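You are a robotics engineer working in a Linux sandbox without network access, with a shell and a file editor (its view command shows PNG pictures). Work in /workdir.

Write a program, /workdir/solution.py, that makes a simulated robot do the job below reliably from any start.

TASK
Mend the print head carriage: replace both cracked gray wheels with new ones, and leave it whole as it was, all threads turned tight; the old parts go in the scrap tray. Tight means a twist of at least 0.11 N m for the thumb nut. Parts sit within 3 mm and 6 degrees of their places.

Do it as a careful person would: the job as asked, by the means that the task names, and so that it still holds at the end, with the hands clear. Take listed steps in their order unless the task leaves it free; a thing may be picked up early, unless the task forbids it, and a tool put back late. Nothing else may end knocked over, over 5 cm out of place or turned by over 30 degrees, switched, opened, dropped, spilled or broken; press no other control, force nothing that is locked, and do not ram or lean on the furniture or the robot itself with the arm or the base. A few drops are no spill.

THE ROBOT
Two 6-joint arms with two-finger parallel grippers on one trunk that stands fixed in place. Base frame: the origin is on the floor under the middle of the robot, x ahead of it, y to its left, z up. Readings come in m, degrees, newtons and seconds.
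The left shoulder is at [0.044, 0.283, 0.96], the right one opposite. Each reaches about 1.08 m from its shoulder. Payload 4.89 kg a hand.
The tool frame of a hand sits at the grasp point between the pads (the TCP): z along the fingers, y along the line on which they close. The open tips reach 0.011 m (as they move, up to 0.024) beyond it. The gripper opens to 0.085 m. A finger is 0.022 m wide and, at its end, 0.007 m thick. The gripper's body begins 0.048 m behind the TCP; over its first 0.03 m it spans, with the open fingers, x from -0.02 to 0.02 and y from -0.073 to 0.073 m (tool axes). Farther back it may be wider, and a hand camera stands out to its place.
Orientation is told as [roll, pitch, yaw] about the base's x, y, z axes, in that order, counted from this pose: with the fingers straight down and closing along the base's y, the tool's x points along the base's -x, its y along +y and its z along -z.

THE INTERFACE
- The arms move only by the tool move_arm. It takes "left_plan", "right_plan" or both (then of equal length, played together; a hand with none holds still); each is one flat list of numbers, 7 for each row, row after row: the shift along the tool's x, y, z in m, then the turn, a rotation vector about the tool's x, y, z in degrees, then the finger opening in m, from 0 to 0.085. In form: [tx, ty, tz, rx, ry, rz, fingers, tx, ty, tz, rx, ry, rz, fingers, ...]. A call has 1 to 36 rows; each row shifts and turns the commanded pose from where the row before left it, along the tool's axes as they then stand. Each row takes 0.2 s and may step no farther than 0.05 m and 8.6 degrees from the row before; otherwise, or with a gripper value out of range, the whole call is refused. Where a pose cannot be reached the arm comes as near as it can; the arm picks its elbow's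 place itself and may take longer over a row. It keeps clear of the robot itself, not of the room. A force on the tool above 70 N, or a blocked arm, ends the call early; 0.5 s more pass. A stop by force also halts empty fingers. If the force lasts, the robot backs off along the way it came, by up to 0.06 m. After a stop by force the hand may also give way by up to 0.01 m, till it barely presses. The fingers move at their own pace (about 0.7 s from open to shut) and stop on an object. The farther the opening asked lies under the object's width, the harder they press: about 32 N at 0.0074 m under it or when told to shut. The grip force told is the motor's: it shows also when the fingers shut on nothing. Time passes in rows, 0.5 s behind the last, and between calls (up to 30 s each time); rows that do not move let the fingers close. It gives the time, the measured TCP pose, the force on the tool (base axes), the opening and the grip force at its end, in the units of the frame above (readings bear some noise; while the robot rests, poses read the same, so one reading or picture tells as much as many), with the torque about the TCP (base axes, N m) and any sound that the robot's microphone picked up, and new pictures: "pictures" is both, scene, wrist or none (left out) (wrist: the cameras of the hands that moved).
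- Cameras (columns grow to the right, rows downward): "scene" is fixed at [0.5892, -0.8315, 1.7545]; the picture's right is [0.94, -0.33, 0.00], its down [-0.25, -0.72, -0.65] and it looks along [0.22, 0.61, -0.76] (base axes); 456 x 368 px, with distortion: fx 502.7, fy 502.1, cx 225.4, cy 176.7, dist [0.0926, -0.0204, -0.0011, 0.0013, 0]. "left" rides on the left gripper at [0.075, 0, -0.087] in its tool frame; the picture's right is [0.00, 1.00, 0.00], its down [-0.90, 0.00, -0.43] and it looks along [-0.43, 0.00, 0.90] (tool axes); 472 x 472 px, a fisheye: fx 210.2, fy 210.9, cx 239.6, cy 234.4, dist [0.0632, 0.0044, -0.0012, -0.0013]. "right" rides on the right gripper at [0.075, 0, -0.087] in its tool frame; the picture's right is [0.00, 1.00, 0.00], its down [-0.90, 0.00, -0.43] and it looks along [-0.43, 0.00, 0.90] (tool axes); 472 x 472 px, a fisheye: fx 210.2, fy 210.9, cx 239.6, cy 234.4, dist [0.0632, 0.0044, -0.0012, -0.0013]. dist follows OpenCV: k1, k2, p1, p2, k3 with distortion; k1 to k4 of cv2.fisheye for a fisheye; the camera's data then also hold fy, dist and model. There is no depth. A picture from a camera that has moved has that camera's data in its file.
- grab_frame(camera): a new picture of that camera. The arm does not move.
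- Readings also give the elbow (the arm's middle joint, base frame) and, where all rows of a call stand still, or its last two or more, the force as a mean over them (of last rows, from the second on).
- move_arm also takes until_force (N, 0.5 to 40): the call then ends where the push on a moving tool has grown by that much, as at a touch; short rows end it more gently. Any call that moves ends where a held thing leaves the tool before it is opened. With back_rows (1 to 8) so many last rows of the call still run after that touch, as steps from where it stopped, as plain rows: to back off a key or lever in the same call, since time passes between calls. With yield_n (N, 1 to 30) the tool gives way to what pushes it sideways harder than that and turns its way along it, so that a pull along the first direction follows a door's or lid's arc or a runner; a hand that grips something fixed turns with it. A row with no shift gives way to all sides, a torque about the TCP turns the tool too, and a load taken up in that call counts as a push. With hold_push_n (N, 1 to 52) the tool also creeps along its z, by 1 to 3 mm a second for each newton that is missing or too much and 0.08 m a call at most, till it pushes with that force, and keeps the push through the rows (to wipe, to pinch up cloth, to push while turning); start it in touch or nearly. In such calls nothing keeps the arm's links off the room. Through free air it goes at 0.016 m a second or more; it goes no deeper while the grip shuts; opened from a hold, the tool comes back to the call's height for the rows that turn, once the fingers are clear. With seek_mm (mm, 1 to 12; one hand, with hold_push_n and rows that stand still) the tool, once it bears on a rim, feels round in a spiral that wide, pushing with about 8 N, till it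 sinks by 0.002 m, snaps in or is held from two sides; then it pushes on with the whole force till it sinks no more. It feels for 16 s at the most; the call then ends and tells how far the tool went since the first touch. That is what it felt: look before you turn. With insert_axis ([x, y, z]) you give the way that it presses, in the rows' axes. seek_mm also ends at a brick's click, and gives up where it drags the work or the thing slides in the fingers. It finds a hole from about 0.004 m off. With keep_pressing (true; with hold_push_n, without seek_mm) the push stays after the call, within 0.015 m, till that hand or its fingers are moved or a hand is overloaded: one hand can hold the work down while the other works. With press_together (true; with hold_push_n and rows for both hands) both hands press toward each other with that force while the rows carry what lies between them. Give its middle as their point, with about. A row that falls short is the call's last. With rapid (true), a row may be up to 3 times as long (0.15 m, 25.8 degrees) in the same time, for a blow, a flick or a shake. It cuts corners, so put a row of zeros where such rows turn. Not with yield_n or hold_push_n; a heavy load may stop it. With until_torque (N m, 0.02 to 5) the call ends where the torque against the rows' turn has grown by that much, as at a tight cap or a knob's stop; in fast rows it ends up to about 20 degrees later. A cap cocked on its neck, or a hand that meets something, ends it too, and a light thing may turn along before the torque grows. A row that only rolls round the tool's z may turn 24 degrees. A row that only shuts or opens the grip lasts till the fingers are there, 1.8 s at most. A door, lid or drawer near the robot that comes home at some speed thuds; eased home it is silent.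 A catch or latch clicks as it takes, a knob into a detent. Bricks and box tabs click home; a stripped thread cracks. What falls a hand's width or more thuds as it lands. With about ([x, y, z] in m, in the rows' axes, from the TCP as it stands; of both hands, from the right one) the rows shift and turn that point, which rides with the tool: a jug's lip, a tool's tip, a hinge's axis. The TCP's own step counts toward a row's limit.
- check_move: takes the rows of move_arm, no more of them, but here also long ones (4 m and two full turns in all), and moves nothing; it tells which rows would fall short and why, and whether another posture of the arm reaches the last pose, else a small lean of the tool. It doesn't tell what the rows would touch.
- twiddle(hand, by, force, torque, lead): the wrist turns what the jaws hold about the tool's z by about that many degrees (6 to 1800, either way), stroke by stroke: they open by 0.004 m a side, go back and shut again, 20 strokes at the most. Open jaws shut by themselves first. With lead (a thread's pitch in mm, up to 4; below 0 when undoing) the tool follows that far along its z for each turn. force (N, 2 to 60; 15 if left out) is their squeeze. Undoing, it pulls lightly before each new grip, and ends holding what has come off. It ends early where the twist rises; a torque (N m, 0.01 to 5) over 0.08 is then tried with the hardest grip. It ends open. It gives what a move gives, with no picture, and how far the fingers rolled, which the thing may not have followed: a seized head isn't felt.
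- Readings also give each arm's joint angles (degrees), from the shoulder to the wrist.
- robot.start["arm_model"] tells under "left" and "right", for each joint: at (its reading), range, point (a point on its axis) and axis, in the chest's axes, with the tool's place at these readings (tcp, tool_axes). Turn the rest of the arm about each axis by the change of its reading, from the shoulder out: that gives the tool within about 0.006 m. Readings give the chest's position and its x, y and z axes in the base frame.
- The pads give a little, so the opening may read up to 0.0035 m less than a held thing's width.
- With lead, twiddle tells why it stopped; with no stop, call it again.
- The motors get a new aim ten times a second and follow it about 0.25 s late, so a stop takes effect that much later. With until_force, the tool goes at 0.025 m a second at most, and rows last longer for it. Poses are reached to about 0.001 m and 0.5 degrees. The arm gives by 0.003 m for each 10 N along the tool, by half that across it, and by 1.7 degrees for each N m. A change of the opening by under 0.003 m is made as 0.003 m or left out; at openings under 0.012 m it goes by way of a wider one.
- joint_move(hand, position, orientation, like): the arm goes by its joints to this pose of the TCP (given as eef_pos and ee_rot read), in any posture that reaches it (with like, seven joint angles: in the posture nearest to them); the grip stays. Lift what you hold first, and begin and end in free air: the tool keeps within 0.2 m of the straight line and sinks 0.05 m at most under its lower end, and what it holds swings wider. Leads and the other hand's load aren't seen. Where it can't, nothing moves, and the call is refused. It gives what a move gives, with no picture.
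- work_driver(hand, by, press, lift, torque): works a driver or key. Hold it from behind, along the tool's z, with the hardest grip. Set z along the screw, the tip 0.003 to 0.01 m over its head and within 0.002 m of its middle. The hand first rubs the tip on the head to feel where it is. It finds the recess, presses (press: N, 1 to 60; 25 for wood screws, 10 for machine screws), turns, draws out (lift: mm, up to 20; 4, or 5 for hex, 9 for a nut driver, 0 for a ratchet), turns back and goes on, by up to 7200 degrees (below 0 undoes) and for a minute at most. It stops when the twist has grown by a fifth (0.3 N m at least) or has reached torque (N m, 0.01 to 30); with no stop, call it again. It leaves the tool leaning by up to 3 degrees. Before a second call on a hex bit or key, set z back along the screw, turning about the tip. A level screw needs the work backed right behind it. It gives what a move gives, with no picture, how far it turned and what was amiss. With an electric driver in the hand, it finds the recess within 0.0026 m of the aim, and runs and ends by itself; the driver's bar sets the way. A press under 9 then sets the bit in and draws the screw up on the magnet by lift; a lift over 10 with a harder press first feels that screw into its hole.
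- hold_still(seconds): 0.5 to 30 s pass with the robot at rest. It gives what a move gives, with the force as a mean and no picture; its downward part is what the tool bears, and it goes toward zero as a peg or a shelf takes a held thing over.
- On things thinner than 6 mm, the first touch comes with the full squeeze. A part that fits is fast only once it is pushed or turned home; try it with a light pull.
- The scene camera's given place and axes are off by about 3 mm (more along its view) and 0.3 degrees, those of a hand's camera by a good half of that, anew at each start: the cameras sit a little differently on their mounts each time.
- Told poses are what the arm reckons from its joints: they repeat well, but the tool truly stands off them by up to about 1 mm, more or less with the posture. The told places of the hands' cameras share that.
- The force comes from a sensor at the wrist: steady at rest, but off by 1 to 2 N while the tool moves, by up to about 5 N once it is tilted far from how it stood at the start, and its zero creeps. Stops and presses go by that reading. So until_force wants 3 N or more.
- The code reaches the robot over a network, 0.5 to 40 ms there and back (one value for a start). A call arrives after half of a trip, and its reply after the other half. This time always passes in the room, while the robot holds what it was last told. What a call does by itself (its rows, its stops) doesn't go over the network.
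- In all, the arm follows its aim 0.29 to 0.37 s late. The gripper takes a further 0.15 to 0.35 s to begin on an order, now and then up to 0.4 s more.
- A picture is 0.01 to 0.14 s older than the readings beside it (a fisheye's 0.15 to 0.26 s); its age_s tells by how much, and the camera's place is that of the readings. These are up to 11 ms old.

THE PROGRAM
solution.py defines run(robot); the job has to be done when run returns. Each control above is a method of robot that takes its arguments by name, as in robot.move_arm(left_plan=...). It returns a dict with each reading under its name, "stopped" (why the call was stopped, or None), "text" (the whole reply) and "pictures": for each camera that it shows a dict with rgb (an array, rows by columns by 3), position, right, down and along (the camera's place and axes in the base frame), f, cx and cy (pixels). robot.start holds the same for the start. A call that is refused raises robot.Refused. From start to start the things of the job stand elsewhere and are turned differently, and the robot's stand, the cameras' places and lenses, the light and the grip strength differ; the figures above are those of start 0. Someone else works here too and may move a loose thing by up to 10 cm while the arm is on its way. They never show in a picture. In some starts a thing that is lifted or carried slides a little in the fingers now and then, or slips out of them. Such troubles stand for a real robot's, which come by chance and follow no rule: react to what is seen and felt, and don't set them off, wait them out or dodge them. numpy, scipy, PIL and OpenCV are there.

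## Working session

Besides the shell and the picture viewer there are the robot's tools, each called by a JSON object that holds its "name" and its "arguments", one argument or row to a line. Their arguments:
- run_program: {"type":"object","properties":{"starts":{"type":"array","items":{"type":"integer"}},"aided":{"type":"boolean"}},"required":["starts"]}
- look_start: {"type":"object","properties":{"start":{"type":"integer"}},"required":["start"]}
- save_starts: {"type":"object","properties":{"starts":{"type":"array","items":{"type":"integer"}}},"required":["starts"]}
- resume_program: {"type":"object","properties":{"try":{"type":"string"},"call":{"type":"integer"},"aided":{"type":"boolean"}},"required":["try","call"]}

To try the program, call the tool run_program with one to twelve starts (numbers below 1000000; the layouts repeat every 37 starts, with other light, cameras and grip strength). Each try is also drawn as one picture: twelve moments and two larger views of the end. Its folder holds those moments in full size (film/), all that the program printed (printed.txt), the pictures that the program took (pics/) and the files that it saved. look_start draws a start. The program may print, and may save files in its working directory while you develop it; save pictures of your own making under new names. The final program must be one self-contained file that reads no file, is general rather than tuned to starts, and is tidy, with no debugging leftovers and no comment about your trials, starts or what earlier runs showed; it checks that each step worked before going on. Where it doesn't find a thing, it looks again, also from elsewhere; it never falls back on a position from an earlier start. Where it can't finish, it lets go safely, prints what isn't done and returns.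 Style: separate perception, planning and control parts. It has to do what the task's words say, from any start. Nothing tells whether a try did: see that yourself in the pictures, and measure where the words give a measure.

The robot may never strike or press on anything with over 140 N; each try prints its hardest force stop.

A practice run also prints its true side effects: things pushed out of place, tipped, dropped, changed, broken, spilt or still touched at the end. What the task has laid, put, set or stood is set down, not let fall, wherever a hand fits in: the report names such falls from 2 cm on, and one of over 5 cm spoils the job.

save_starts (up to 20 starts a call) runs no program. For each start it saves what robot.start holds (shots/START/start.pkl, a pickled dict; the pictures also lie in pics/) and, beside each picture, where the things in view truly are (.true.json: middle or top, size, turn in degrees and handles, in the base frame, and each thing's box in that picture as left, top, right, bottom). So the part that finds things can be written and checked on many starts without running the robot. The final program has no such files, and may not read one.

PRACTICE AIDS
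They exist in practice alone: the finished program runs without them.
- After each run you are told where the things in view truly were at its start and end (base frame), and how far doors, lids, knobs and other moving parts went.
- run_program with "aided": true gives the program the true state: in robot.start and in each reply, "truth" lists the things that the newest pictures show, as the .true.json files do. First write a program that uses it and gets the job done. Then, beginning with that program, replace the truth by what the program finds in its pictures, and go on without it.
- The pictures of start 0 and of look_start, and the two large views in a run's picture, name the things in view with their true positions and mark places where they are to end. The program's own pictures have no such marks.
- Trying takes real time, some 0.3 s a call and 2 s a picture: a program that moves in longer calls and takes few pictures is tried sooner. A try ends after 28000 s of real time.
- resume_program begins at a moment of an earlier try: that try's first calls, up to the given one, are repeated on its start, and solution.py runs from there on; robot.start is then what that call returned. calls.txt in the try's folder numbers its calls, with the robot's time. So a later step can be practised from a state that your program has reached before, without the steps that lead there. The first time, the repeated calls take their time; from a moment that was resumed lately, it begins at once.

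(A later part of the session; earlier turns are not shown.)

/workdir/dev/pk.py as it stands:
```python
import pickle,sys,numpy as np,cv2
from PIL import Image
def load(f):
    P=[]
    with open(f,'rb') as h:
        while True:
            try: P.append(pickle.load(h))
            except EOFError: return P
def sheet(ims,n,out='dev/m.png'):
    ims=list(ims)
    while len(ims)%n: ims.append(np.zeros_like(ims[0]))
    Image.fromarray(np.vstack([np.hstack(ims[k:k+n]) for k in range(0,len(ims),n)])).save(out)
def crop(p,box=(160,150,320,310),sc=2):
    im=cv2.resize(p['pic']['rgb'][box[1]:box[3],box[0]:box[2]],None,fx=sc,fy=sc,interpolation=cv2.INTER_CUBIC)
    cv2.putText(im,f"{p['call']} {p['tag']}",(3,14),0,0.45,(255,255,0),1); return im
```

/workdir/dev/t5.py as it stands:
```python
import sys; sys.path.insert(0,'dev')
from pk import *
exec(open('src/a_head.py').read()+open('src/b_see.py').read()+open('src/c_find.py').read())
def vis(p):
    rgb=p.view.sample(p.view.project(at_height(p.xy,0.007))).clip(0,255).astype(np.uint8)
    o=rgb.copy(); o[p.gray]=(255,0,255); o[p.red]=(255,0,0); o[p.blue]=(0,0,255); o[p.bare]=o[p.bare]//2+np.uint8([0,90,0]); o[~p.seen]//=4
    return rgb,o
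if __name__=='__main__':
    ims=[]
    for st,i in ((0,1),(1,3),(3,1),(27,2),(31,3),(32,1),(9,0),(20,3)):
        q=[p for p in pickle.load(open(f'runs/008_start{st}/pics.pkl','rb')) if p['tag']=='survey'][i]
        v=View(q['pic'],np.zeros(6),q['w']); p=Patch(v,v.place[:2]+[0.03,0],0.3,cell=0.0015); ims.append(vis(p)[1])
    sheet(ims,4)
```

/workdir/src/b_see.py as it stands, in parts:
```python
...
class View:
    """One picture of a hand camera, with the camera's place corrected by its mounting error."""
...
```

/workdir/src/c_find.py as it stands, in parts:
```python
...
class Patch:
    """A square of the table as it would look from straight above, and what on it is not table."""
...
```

View /workdir/dev/m.png

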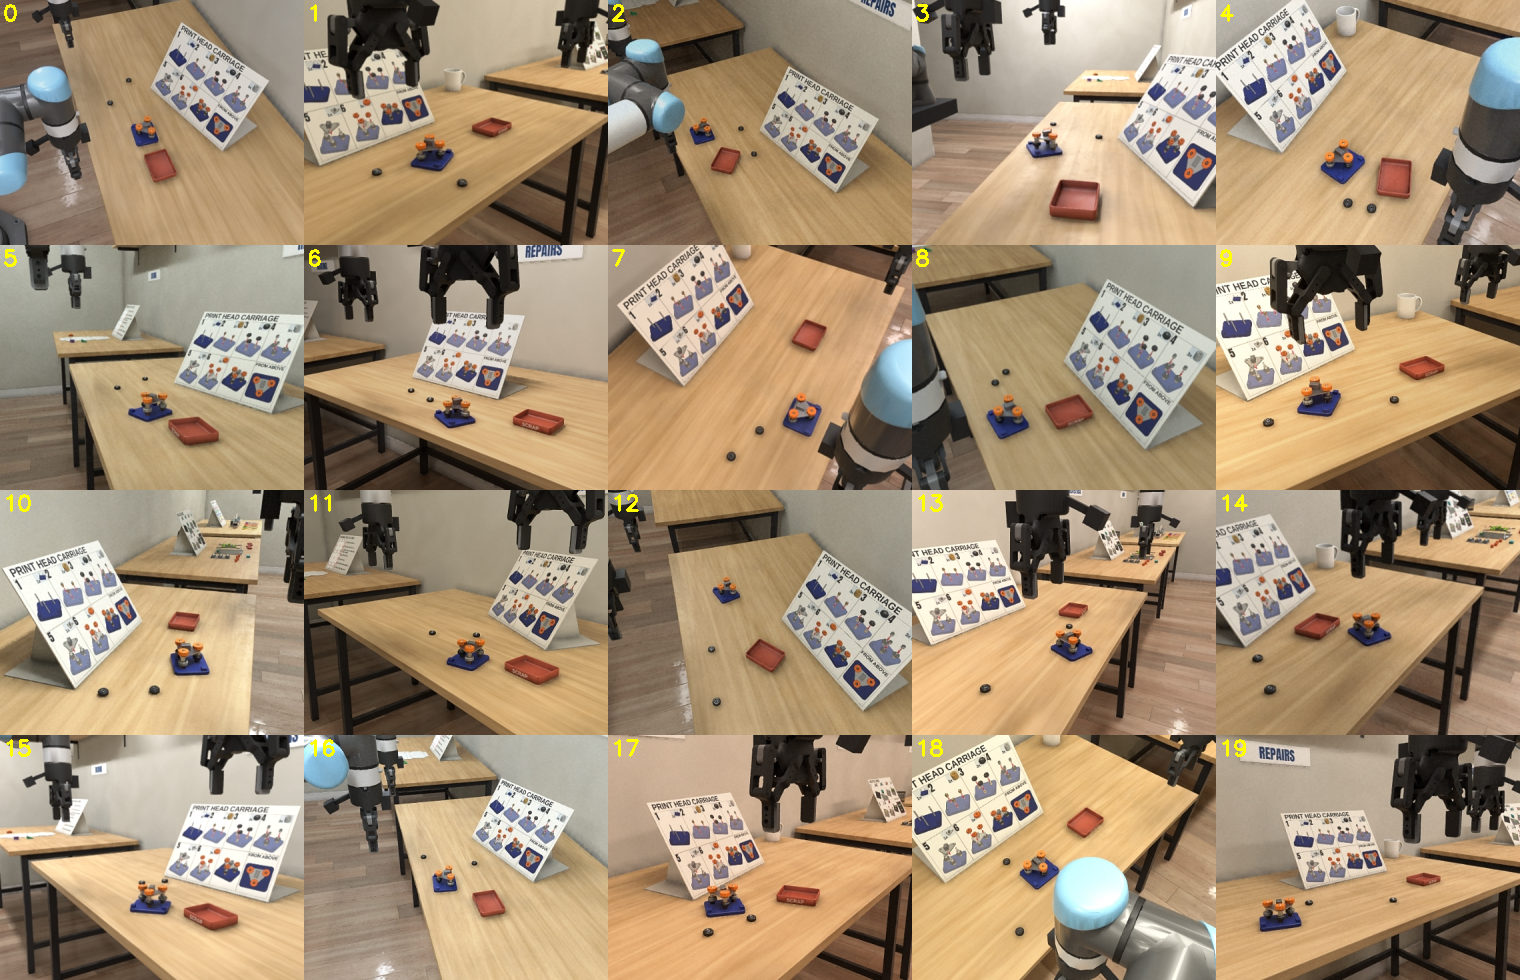

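```bash
cd /workdir && grep -v "stroke\|frame moved" runs/009_start9/printed.txt | cut -c1-200 | sed -n 1,150p
```

```text
cal Pose(xy=array([0.79, 0.24]), yaw=np.float64(-43.832280273392875)) [ 0.78  1.72  2.46 -5.34  2.54  0.76] [0.19 0.16] 0.9095228147807884
[24 t31 r21] at nut z47.1 F [-0.1  0.2  0.2] T0.01 w31.6 gf0 
[26 t33 r36] pushed z47.1 F [-4.9  1.  18.5] T0.00 w25.2 gf37 
[27 t36 r51] turned z47.3 F [-0.9  2.  18.2] T-0.01 w25.2 gf37 
[29 t38 r61] opened z47.2 F [-0.1  0.2 -0.5] T0.02 w32.4 gf0 
[37 t48 r71] touch z56.0 F [0.1 0.1 1. ] T0.00 w10.4 gf0 stopped in row 4 (left hand): the force on the tool changed by as much as was asked; the commanded pose now lies on the row's line, as far alon
    tops [56.  56.9 57.7 58.6 59.4 59.9 60.8 60.9]
table felt -0.0001999999999999849
[67 t121 r314] around nut z50.9 F [-0.1  0.2 -0.1] T0.01 w33.1 gf0 
[69 t122 r321] gripped z50.9 F [-0.2  0.2  0. ] T0.01 w25.2 gf33 
[71 t124 r331] lift6 z57.3 F [ 0.   0.1 -0.1] T0.02 w25.2 gf33  dF [ 0.1 -0.1  0. ]
[72 t126 r332] lifted z75.7 F [ 0.   0.1 -1.1] T0.01 w25.2 gf33  dF [ 0.1 -0.1 -1. ]
[74 t128 r335] carried z76.5 F [ 0.4  0.3 -0.3] T0.01 w25.2 gf34 
[77 t132 r340] set z1.3 F [0.  0.5 0. ] T0.02 w25.2 gf34 stopped in row 6 (left hand): the force on the tool changed by as much as was asked; the commanded pose now lies on the row's line, as far alon
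[92 t148 r353] at nut z47.4 F [ 0.4  0.1 -0.3] T0.01 w32.4 gf0 
[94 t150 r368] pushed z47.3 F [-4.8  0.6 19.8] T0.02 w25.2 gf36 
[95 t153 r384] turned z46.6 F [ 1.1  3.3 17.2] T-0.02 w25.2 gf37 
[97 t155 r394] opened z48.0 F [ 0.1  0.  -0.5] T0.02 w32.4 gf0 
[105 t166 r404] touch z56.3 F [0.  0.1 1.1] T0.01 w10.4 gf0 stopped in row 5 (left hand): the force on the tool changed by as much as was asked; the commanded pose now lies on the row's line, as far a
    tops [56.3 56.9 57.5 58.2 58.8 59.3 60.  61.  60.9]
[137 t246 r690] around nut z52.4 F [ 0.2  0.7 -0.1] T0.01 w33.1 gf0 
[139 t248 r697] gripped z52.4 F [0.2 0.7 0.2] T0.01 w25.6 gf34 
[141 t250 r704] lift6 z56.9 F [ 0.   0.4 -0.6] T0.01 w25.6 gf34  dF [-0.2 -0.3 -0.5]
[142 t252 r705] lifted z75.5 F [ 0.4  0.5 -0.8] T-0.01 w25.6 gf34  dF [ 0.2 -0.2 -0.7]
[144 t254 r708] carried z76.8 F [ 0.5  0.  -0.1] T-0.01 w25.6 gf34 
[147 t257 r711] set z2.9 F [0.5 0.6 0.8] T0.02 w25.6 gf34 stopped in row 6 (left hand): the force on the tool changed by as much as was asked; the commanded pose now lies on the row's line, as far alo
[162 t274 r722] at nut z47.5 F [ 0.3  0.3 -0.6] T0.00 w32.4 gf0 
[164 t277 r736] pushed z47.5 F [-5.4  0.8 19.4] T0.00 w26.0 gf36 
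[165 t279 r754] turned z44.4 F [ 0.1  1.7 13.8] T0.01 w25.2 gf37 
[167 t283 r772] opened z47.4 F [ 0.2  0.2 -0.5] T0.01 w32.0 gf0 
[175 t292 r779] touch z56.4 F [0.5 0.6 0.5] T0.01 w10.0 gf0 stopped in row 5 (left hand): the force on the tool changed by as much as was asked; the commanded pose now lies on the row's line, as far a
    tops [56.4 57.  57.4 58.  58.9 59.3 60.4 60.9 61.1]
[207 t375 r1068] around nut z51.3 F [ 0.1  0.4 -0.2] T0.00 w33.1 gf0 
[209 t376 r1075] gripped z51.4 F [ 0.2  0.5 -0.3] T-0.01 w26.0 gf35 
[211 t378 r1082] lift6 z57.7 F [ 0.2  0.4 -1.6] T-0.01 w26.0 gf36  dF [ 0.1  0.  -1.4]
[212 t380 r1084] lifted z75.7 F [ 0.5  0.2 -1. ] T0.00 w26.0 gf36  dF [ 0.4 -0.2 -0.8]
[214 t382 r1086] carried z74.8 F [ 0.1 -0.1 -0.8] T0.00 w26.0 gf35 
[217 t386 r1090] set z2.2 F [-0.4  0.9  1. ] T0.01 w26.0 gf35 stopped in row 6 (left hand): the force on the tool changed by as much as was asked; the commanded pose now lies on the row's line, as far
[232 t402 r1100] around plate z48.2 F [ 0.5  0.5 -0.6] T0.01 w21.6 gf0 
[234 t403 r1104] gripped z47.2 F [ 0.3  0.1 -0.3] T0.02 w14.0 gf34 
[236 t405 r1110] lift6 z54.5 F [ 0.1  0.4 -1.6] T0.01 w14.0 gf34  dF [-0.4 -0.1 -1. ]
[237 t408 r1113] lifted z79.8 F [ 0.1  0.1 -1.8] T-0.01 w14.0 gf34  dF [-0.4 -0.4 -1.2]
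[239 t409 r1115] carried z79.4 F [ 0.5  1.3 -1.4] T0.00 w14.0 gf35 
[242 t413 r1120] set z6.1 F [ 0.1 -0.2  0.4] T0.02 w14.0 gf34 stopped in row 6 (left hand): the force on the tool changed by as much as was asked; the commanded pose now lies on the row's line, as far
[257 t429 r1130] around spacer z32.1 F [-0.1  0.8 -0.7] T0.01 w20.0 gf0 
[259 t430 r1132] gripped z32.1 F [ 0.3  0.9 -0.6] T0.00 w11.2 gf31 
[261 t432 r1136] lift6 z37.6 F [-0.1  0.9 -1.2] T0.02 w11.2 gf31  dF [ 0.   0.1 -0.5]
[262 t435 r1139] lifted z75.4 F [ 0.2  0.3 -1.8] T0.00 w11.2 gf31  dF [ 0.3 -0.5 -1.1]
[264 t437 r1142] carried z74.5 F [ 0.2  0.9 -1.2] T-0.01 w11.2 gf31 
[267 t441 r1147] set z1.9 F [ 0.   0.2 -0.4] T0.02 w11.2 gf31 stopped in row 6 (left hand): the force on the tool changed by as much as was asked; the commanded pose now lies on the row's line, as far
[282 t457 r1157] around spacer z32.4 F [ 0.4  0.7 -0.8] T-0.01 w20.4 gf0 
[284 t459 r1160] gripped z32.4 F [ 0.1  0.6 -0.7] T-0.01 w11.2 gf28 
[286 t460 r1164] lift6 z38.0 F [ 0.1  0.9 -1.6] T0.00 w11.2 gf28  dF [-0.3  0.2 -0.8]
[287 t463 r1167] lifted z74.9 F [-0.2  0.4 -1.3] T-0.01 w11.2 gf28  dF [-0.6 -0.3 -0.5]
[289 t465 r1170] carried z74.5 F [ 0.  -0.2 -1.1] T0.01 w11.2 gf27 
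[292 t469 r1175] set z2.4 F [-0.2  0.4  0.9] T0.02 w11.2 gf28 stopped in row 6 (left hand): the force on the tool changed by as much as was asked; the commanded pose now lies on the row's line, as far
[307 t486 r1185] around wheel z21.7 F [ 0.1  0.7 -0.8] T0.00 w32.4 gf0 
[309 t488 r1188] gripped z21.8 F [ 0.2  0.4 -0.7] T0.00 w23.1 gf36 
[311 t490 r1191] lift6 z26.6 F [-0.2  0.7 -1. ] T-0.01 w23.1 gf37  dF [-0.3  0.  -0.2]
[312 t493 r1195] lifted z74.7 F [-0.2  0.3 -1.1] T0.00 w23.1 gf36  dF [-0.3 -0.4 -0.3]
[314 t495 r1198] carried z74.6 F [ 0.3 -0.3 -0.7] T0.01 w23.1 gf36 
[317 t499 r1202] set z2.9 F [ 0.1  0.3 -0.5] T0.02 w23.1 gf37 stopped in row 6 (left hand): the force on the tool changed by as much as was asked; the commanded pose now lies on the row's line, as far
[332 t516 r1212] around wheel z21.0 F [ 0.6 -0.4 -1.1] T0.01 w32.4 gf0 
[334 t517 r1215] gripped z21.0 F [ 0.6 -0.6 -0.9] T0.02 w23.1 gf30 
[336 t519 r1219] lift6 z26.6 F [ 0.1  0.3 -1.7] T0.00 w23.1 gf30  dF [-0.5  0.7 -0.6]
[337 t522 r1222] lifted z74.7 F [ 0.7  0.2 -1.8] T0.01 w23.1 gf30  dF [ 0.1  0.6 -0.7]
[339 t525 r1225] carried z75.1 F [ 0.9  0.6 -0.9] T0.01 w23.1 gf29 
[342 t528 r1229] set z1.9 F [0.5 0.4 0.1] T0.01 w23.1 gf30 stopped in row 6 (left hand): the force on the tool changed by as much as was asked; the commanded pose now lies on the row's line, as far al
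MODE 0
    truth [('rolle', 0.695, 0.081, 0.745, 0), ('rolle', 0.773, 0.378, 0.745, 0), ('rolle', 0.768, 0.214, 0.764, 0), ('crack', 0.726, 0.526, 0.745, 0), ('crack', 0.807, 0.505, 0.745, 0)]
[364 t555 r1249] grip1 z2.3 F [ 0.1  0.7 -0.7] T0.00 w14.0 gf0 
[372 t565 r1254] grip2 z1.8 F [ 0.2  0.7 -0.8] T0.01 w14.0 gf0  [-0.2  0.2 -0.5]
[382 t577 r1262] INSERT wheel z18.0 F [ 0.1  0.7 -0.6] T0.02 w14.0 gf0  off 0 [-0. -0.] under -1.0 seat 19.0
    truth [('rolle', 0.667, 0.145, 0.745, 0), ('rolle', 0.773, 0.378, 0.745, 0), ('rolle', 0.768, 0.214, 0.764, 0), ('crack', 0.726, 0.526, 0.745, 0), ('crack', 0.807, 0.505, 0.745, 0)]
    truth [('rolle', 0.667, 0.145, 0.745, 0), ('rolle', 0.773, 0.378, 0.745, 0), ('rolle', 0.768, 0.214, 0.764, 0), ('crack', 0.726, 0.526, 0.745, 0), ('crack', 0.807, 0.505, 0.745, 0)]
[397 t592 r1272] grip1 z1.9 F [ 0.   1.1 -0.4] T0.00 w24.1 gf32 
[405 t602 r1278] grip2 z2.4 F [ 0.4  0.8 -1.1] T0.00 w24.1 gf33  [-0.3 -0.1  0.5]
[415 t612 r1289] INSERT wheel z60.9 F [0.3 1.  0.3] T0.02 w24.1 gf33 stopped in row 3 (left hand): the force on the tool changed by as much as was asked; the commanded pose now lies on the row's line,
[424 t620 r1298] INSERT wheel z60.7 F [-0.2  1.1  0.1] T0.02 w24.1 gf33 stopped in row 3 (left hand): the force on the tool changed by as much as was asked; the commanded pose now lies on the row's li
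[433 t631 r1310] INSERT wheel z21.4 F [ 0.6  0.7 -0.3] T0.02 w24.1 gf32 stopped in row 16 (left hand): the force on the tool changed by as much as was asked; the commanded pose now lies on the row's l
    truth [('rolle', 0.667, 0.145, 0.745, 0), ('rolle', 0.766, 0.262, 0.764, 0), ('rolle', 0.768, 0.213, 0.764, 0), ('crack', 0.726, 0.526, 0.745, 0), ('crack', 0.807, 0.505, 0.745, 0)]
    truth [('brass', 0.766, 0.262, 0.754, 0), ('alumi', 0.755, 0.475, 0.745, 0), ('brass', 0.813, 0.233, 0.754, 0), ('alumi', 0.737, 0.036, 0.745, 0), ('brass', 0.768, 0.213, 0.754, 0), ('alumi', 0.76
[445 t644 r1320] grip1 z1.9 F [ 0.4  0.5 -1. ] T0.00 w11.2 gf32 
[453 t654 r1326] grip2 z2.1 F [ 0.7  0.9 -0.8] T0.01 w11.2 gf29  [ 0.9 -0.2  0.2]
[463 t664 r1339] INSERT spacer z59.5 F [ 0.4  0.9 -1.1] T0.01 w11.2 gf28 stopped in row 4 (left hand): the force on the tool changed by as much as was asked; the commanded pose now lies on the row's l
[464 t683 r1409] SEEK z20.7 F [2.1 1.1 6. ] T0.01 w11.2 gf29  [-0.5  -1.05]
t: 683.0
left_eef_pos: [0.8113, 0.2297, 0.7852]
left_ee_rot: [0.3, -0.5, -17.2]
left_force: [2.1, 1.1, 6.0]
left_mean force: [0.1, 0.57, 5.71]
left_wrist_torque: [-0.11, -0.05, 0.01]
left_grip_width: 0.0112
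left_grasp_force: 28.8
left_joint angles: [4.3, 50.3, 0.0, 71.3, 122.2, 90.1, -12.9]
left_elbow: [0.3861, 0.3889, 1.2308]
right_eef_pos: [0.5002, -0.5497, 0.9991]
right_ee_rot: [0.1, 0.0, 0.0]

[466 t686 r1417] after seek z25.1 F [-0.1  0.6 -1.7] T0.00 w11.2 gf28  under -1.0
    truth [('brass', 0.763, 0.261, 0.754, 0), ('alumi', 0.755, 0.475, 0.745, 0), ('alumi', 0.809, 0.23, 0.764, 0), ('brass', 0.764, 0.211, 0.754, 0), ('alumi', 0.764, 0.212, 0.775, 0)]
    truth [('brass', 0.763, 0.261, 0.754, 0), ('alumi', 0.755, 0.475, 0.745, 0), ('brass', 0.81, 0.23, 0.754, 0), ('alumi', 0.809, 0.23, 0.764, 0), ('brass', 0.764, 0.211, 0.754, 0), ('alumi', 0.764, 
[478 t697 r1428] grip1 z1.8 F [ 0.2  0.8 -1.2] T0.00 w11.2 gf28 
[483 t704 r1433] grip2 z2.2 F [-0.2  0.8 -1.5] T0.02 w11.2 gf28  [0.  0.  0.4]
[493 t714 r1447] INSERT spacer z60.1 F [ 0.   0.8 -1.4] T0.01 w11.2 gf28 stopped in row 3 (left hand): the force on the tool changed by as much as was asked; the commanded pose now lies on the row's l
[502 t723 r1462] INSERT spacer z32.0 F [-0.4  1.   0.1] T0.01 w11.2 gf27 stopped in row 12 (left hand): the force on the tool changed by as much as was asked; the commanded pose now lies on the row's 
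    truth [('brass', 0.761, 0.261, 0.754, 0), ('alumi', 0.761, 0.261, 0.775, 0), ('alumi', 0.808, 0.231, 0.764, 0), ('brass', 0.763, 0.212, 0.754, 0), ('alumi', 0.763, 0.212, 0.775, 0)]
    truth [('front', 0.792, 0.089, 0.749, 0)]
[514 t736 r1472] grip1 z6.8 F [ 0.3  0.8 -1.2] T0.02 w24.1 gf37 
[522 t745 r1479] grip2 z6.9 F [ 0.   0.7 -1.1] T0.01 w14.0 gf34  [0.3 0.8 0.1]
[532 t754 r1490] INSERT plate z65.6 F [ 0.2  1.  -0.5] T0.01 w14.0 gf34 stopped in row 3 (left hand): the force on the tool changed by as much as was asked; the commanded pose now lies on the row's li
[533 t759 r1502] SEEK z47.3 F [0.3 0.3 0.9] T0.02 w14.0 gf34 stopped in row 2 (left hand): it sank and bears again, or is held from two sides; the commanded pose is now the measured one [1.76 0.8 ]
t: 758.8
left_eef_pos: [0.7803, 0.2362, 0.8118]
left_ee_rot: [0.1, 0.6, 57.5]
left_force: [0.3, 0.3, 0.9]
left_mean force: [-0.32, 0.79, 4.03]
left_wrist_torque: [-0.07, 0.12, 0.02]
left_grip_width: 0.014
left_grasp_force: 33.7
left_joint angles: [3.8, 44.8, 0.0, 77.1, 121.5, 89.5, 61.3]
left_elbow: [0.358, 0.3931, 1.262]
right_eef_pos: [0.5003, -0.5495, 0.9991]
right_ee_rot: [0.0, 0.0, 0.0]
right
[535 t761 r1509] after seek z47.5 F [ 0.7  0.8 -0.3] T0.02 w14.0 gf34 stopped in row 1 (left hand): the force on the tool changed by as much as was asked; the commanded pose now lies on the row's line
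    truth [('front', 0.775, 0.227, 0.789, 11)]
    truth [('thumb', 0.726, 0.426, 0.746, 0), ('thumb', 0.726, 0.135, 0.746, 0), ('thumb', 0.797, 0.436, 0.746, 0)]
[547 t771 r1519] grip1 z2.2 F [ 0.   0.7 -1.3] T0.00 w25.2 gf35 
[555 t782 r1525] grip2 z2.5 F [ 0.7  0.9 -1.3] T0.01 w25.2 gf33  [-0.6 -0.2  0.3]
[565 t791 r1539] INSERT nut z60.1 F [ 0.   0.6 -0.2] T0.01 w25.2 gf34 stopped in row 4 (left hand): the force on the tool changed by as much as was asked; the commanded pose now lies on the row's line
[566 t794 r1553] SEEK z51.8 F [ 0.2  0.2 -0.2] T0.02 w25.2 gf32 stopped in row 2 (left hand): it sank and bears again, or is held from two sides; the commanded pose is now the measured one [ 0.64 -0.9
t: 793.5
left_eef_pos: [0.8075, 0.2264, 0.8163]
left_ee_rot: [0.3, 0.1, -16.5]
left_force: [0.2, 0.2, -0.2]
left_mean force: [-0.69, 1.0, 4.16]
left_wrist_torque: [-0.06, 0.07, 0.02]
left_grip_width: 0.0252
left_grasp_force: 32.5
left_joint angles: [4.6, 48.0, 0.0, 70.4, 118.4, 90.3, -11.9]
left_elbow: [0.374, 0.3881, 1.245]
right_eef_pos: [0.5003, -0.5494, 0.9991]
right_ee_rot: [0.0, 0.0, 0.0]
ri
[568 t796 r1567] after seek z51.7 F [ 0.1  0.3 -0.8] T0.01 w25.2 gf33 stopped in row 2 (left hand): the force on the tool changed by as much as was asked; the commanded pose now lies on the row's line
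    truth [('thumb', 0.726, 0.426, 0.746, 0), ('thumb', 0.808, 0.227, 0.795, 0), ('thumb', 0.797, 0.436, 0.746, 0)]
[579 t808 r1582] touch z61.0 F [ 0.2  0.7 -0.4] T0.02 w10.4 gf0 stopped in row 5 (left hand): the force on the tool changed by as much as was asked; the commanded pose now lies on the row's line, as f
    tops [61.  60.4 59.7 59.1 58.5 57.8 56.9 56.1 56. ]
[613 t892 r1827] pushed z36.3 F [-3.1 -0.2 24.4] T0.06 w25.6 gf37 
```

```bash
cd /workdir && python3 - <<'EOF'
import sys; sys.path.insert(0,'dev')
from t5 import *
ims=[]
for st in (9,16,3):
    P=load(f'runs/009_start{st}/pics.pks')
    print(st,len(P),sorted({p['tag'] for p in P}))
    for q in [p for p in P if p['tag']=='all parked'][:2]+[p for p in P if p['tag']=='hover plate'][:1]:
        v=View(q['pic'],np.zeros(6),q['w']); c=np.array(q['pos'][:2]); p=Patch(v,c,0.09,height=0.003,cell=0.0005); a,b=vis(p); ims+= [a,b]
sheet(ims,4)
EOF
grep "stroke" runs/009_start9/printed.txt | cut -c1-120 | sed -n 24,52p; sed -n 1,60p runs/010_start9/printed.txt | cut -c1-150
```

```text
9 154 ['above nut', 'above plate', 'above spacer', 'above wheel', 'all parked', 'around nut', 'around plate', 'around spacer', 'around wheel', 'around1 nut', 'around1 plate', 'around1 spacer', 'around1 wheel', 'cal', 'carried nut', 'carried plate', 'carried spacer', 'carried wheel', 'end', 'find wheel', 'frame', 'gripped nut', 'gripped plate', 'gripped spacer', 'gripped wheel', 'high', 'hover nut', 'hover plate', 'hover spacer', 'hover wheel', 'insert nut', 'insert plate', 'insert spacer', 'insert wheel', 'lifted nut', 'lifted plate', 'lifted spacer', 'lifted wheel', 'parked nut', 'parked plate', 'parked spacer', 'parked wheel', 'picked nut', 'picked plate', 'picked spacer', 'picked wheel', 'put nut', 'put plate', 'put spacer',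 'put wheel', 'released nut', 'released plate', 'released spacer', 'released wheel', 'seated nut', 'seated plate', 'seated spacer', 'seated wheel']
16 135 ['above nut', 'above plate', 'above spacer', 'above wheel', 'all parked', 'around nut', 'around plate', 'around spacer', 'around wheel', 'around1 nut', 'around1 plate', 'around1 spacer', 'around1 wheel', 'cal', 'carried nut', 'carried plate', 'carried spacer', 'carried wheel', 'find wheel', 'frame', 'gripped nut', 'gripped plate', 'gripped spacer', 'gripped wheel', 'high', 'hover nut', 'hover plate', 'hover spacer', 'hover wheel', 'insert nut', 'insert plate', 'insert spacer', 'insert wheel', 'lifted nut', 'lifted plate', 'lifted spacer', 'lifted wheel', 'parked nut', 'parked plate', 'parked spacer', 'parked wheel', 'picked nut', 'picked plate', 'picked spacer', 'picked wheel', 'put nut', 'put plate', 'put spacer', 'put wheel', 'released nut', 'released plate', 'released spacer', 'released wheel', 'seated nut', 'seated plate', 'seated spacer', 'seated wheel']
3 65 ['around nut', 'around plate', 'around spacer', 'around wheel', 'cal', 'carried nut', 'carried plate', 'carried spacer', 'carried wheel', 'frame', 'gripped nut', 'gripped plate', 'gripped spacer', 'gripped wheel', 'high', 'lifted nut', 'lifted plate', 'lifted spacer', 'lifted wheel', 'parked nut', 'parked plate', 'parked spacer', 'parked wheel', 'released nut', 'released plate', 'released spacer', 'released wheel']
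[585 t817 r1606]   stroke z60.4 F [1.2 0.9 2.3] T0.03 w10.4 gf0  dF 3.7 off [1.07 0.06]
[587 t825 r1631]   stroke z59.7 F [-0.8  0.8  2.7] T0.02 w10.4 gf0  dF 3.8 off [ 0.37 -0.14]
[589 t833 r1656]   stroke z59.1 F [-1.2  0.6  2.4] T0.03 w10.4 gf0  dF 4.1 off [0.17 0.46]
[591 t842 r1684]   stroke z58.5 F [1.8 1.5 1.8] T0.03 w10.4 gf0  dF 3.3 off [0.57 0.26]
[593 t850 r1713]   stroke z57.8 F [1.6 1.4 1.1] T0.00 w10.4 gf0  dF 2.6 off [ 0.67 -0.24]
[595 t858 r1743]   stroke z56.9 F [-0.9  0.6  3. ] T0.03 w10.4 gf0  dF 4.4 off [ 0.17 -0.44]
[597 t867 r1773]   stroke z56.1 F [-0.2  1.   2.6] T0.03 w10.4 gf0  dF 3.9 off [0.17 0.16]
[599 t875 r1799]   stroke z56.0 F [-0.2  0.6  3.9] T0.03 w10.4 gf0  dF 5.2 off [0.77 0.06]
[696 t982 r1993]   stroke z60.3 F [1.5 0.3 3.1] T0.02 w10.4 gf0  dF 4.1 off [ 0.83 -0.21]
[698 t990 r2018]   stroke z59.5 F [-1.6  0.2  3.6] T0.03 w10.4 gf0  dF 4.7 off [ 0.53 -0.41]
[700 t998 r2043]   stroke z58.9 F [0.8 1.9 4. ] T0.04 w10.0 gf0  dF 4.9 off [1.13 0.09]
[702 t1006 r2067]   stroke z58.2 F [0.5 1.6 3.3] T0.03 w10.0 gf0  dF 4.1 off [1.03 0.09]
[704 t1015 r2103]   stroke z57.5 F [ 1.  -1.   3.2] T0.05 w10.4 gf0  dF 4.4 off [ 1.03 -0.31]
[706 t1023 r2142]   stroke z56.8 F [-1.2  1.   3.6] T0.04 w10.4 gf0  dF 4.4 off [0.53 0.29]
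[708 t1032 r2182]   stroke z56.7 F [-0.5  0.1  4.2] T0.03 w10.4 gf0  dF 5.2 off [0.53 0.09]
[778 t1135 r2451]   stroke z60.3 F [-0.4  1.6  3.8] T0.04 w9.2 gf0  dF 4.5 off [-0.12 -0.05]
[780 t1144 r2481]   stroke z59.7 F [-0.1  0.   3.8] T0.02 w9.2 gf0  dF 4.7 off [ 0.48 -0.85]
[782 t1152 r2511]   stroke z59.0 F [-0.6  0.7  3.8] T0.01 w9.2 gf0  dF 4.2 off [ 0.08 -0.95]
[784 t1160 r2543]   stroke z58.2 F [-1.6  1.5  4.1] T0.02 w9.2 gf0  dF 5.0 off [-0.32 -0.45]
[786 t1168 r2574]   stroke z57.6 F [-0.5  0.9  3.7] T0.03 w9.2 gf0  dF 4.7 off [ 0.28 -0.45]
[788 t1177 r2610]   stroke z57.1 F [0.2 2.7 3.3] T0.02 w9.2 gf0  dF 4.3 off [ 0.48 -0.05]
[790 t1185 r2651]   stroke z56.6 F [ 0.9 -0.1  3.8] T0.04 w9.2 gf0  dF 4.8 off [ 0.08 -0.85]
[792 t1194 r2689]   stroke z56.6 F [-0.9  0.8  4.3] T0.04 w9.2 gf0  dF 5.1 off [ 0.18 -0.55]
zero
[[0.1  0.1  0.1  0.1  0.1 ]
 [0.1  0.1  0.1  0.1  0.1 ]
 [0.3  0.3  0.3  0.3  0.3 ]
 [0.   0.   0.   0.   0.  ]
 [0.2  0.2  0.2  0.2  0.2 ]
 [0.02 0.02 0.02 0.02 0.02]]
0.1mm
[[0.1  0.1  0.1  0.1  0.1  0.1  0.1  0.1  0.1  0.1 ]
 [0.1  0.1  0.1  0.1  0.1  0.1  0.1  0.1  0.1  0.1 ]
 [0.3  0.3  0.3  0.3  0.3  0.3  0.3  0.3  0.3  0.3 ]
 [0.   0.   0.   0.   0.   0.   0.   0.   0.   0.  ]
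 [0.2  0.2  0.2  0.2  0.2  0.2  0.2  0.2  0.2  0.2 ]
 [0.02 0.02 0.02 0.02 0.02 0.02 0.02 0.02 0.02 0.02]]
0.5mm
[[0.1  0.1  0.1  0.1  0.1  0.1  0.1  0.1  0.1  0.1 ]
 [0.1  0.1  0.1  0.1  0.1  0.1  0.1  0.1  0.1  0.1 ]
 [0.3  0.3  0.3  0.3  0.3  0.3  0.3  0.3  0.3  0.3 ]
 [0.   0.   0.   0.   0.   0.   0.   0.   0.   0.  ]
 [0.2  0.2  0.2  0.2  0.2  0.2  0.2  0.2  0.2  0.2 ]
 [0.02 0.02 0.02 0.02 0.02 0.02 0.02 0.02 0.02 0.02]]
2mm z
[[ 0.9   0.9   0.7   0.7   0.8   0.7   0.9   0.8   0.5   0.9 ]
 [-0.1   0.    0.   -0.1  -0.2  -0.1   0.    0.   -0.1  -0.2 ]
 [-1.3   0.8  -1.4   0.8  -1.6   0.9  -1.4   0.8  -1.5   0.8 ]
 [ 0.    0.    0.    0.    0.    0.    0.    0.    0.    0.  ]
 [ 0.2   0.2   0.2   0.2   0.2   0.2   0.2   0.2   0.2   0.2 ]
 [ 0.02  0.02  0.02  0.02  0.02  0.02  0.02  0.02  0.02  0.02]]
2mm z + 3 still
[[ 0.9   0.9   0.8   0.9   0.5   0.9   0.7   0.8   0.8   0.9 ]
 [-0.1   0.2   0.1  -0.2  -0.1  -0.2   0.1   0.1   0.    0.2 ]
 [-1.3   0.7  -1.1   0.6  -1.2   0.9  -1.1   1.1  -1.    0.9 ]
 [ 0.    0.    0.    0.    0.    0.    0.    0.    0.    0.  ]
 [ 0.2   0.2   0.2   0.2   0.2   0.2   0.2   0.2   0.2   0.2 ]
 [ 0.02  0.02  0.02  0.02  0.02  0.02  0.02  0.02  0.02  0.02]]
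there and back 10
[[0.8  0.8  0.6  0.4  0.5  0.4  0.2  0.3 ]
 [0.2  0.3  0.3  0.3  0.4  0.4  0.3  0.4 ]
 [0.6  0.7  0.7  0.6  0.9  0.5  0.3  0.7 ]
 [0.   0.   0.   0.   0.   0.   0.   0.  ]
 [0.2  0.2  0.2  0.2  0.2  0.2  0.2  0.2 ]
 [0.02 0.02 0.02 0.02 0.02 0.02 0.02 0.02]]
roll 1
[[ 0.4   0.4   0.4   0.4   0.4   0.4   0.4   0.4 ]
 [ 0.5   0.5   0.5   0.5   0.5   0.5   0.5   0.5 ]
 [ 1.1   1.1   1.    1.1   1.1   1.1   1.1   1.1 ]
 [ 0.    0.    0.    0.    0.    0.    0.    0.  ]
 [ 0.2   0.2   0.2   0.2   0.2   0.2   0.2   0.2 ]
 [-0.98  0.02 -1.08 -0.08 -1.08 -0.08 -1.18 -0.18]]
roll 48
[[  0.4    0.7    0.7    0.6    0.6    0.6    0.6    0.5 ]
 [  0.6    0.2    0.2    0.2    0.3    0.3    0.3    0.3 ]
 [  1.1    0.5    0.5    0.5    0.5    0.5    0.5    0.5 ]
 [ -0.1    0.     0.     0.    -0.1    0.    -0.1    0.  ]
 [  0.2    0.2    0.1    0.1    0.1    0.1    0.1    0.1 ]
 [-47.88   0.12 -47.98   0.12 -47.98  -0.08 -47.98  -0.08]]
until
[[ 0.6   0.4   0.5   0.5   0.5   0.4   0.4   0.4 ]
 [ 0.3   0.2   0.1   0.2   0.2   0.3   0.4   0.6 ]
 [-1.6   0.5  -1.6   0.4  -1.9   0.5  -1.5   0.4 ]
```

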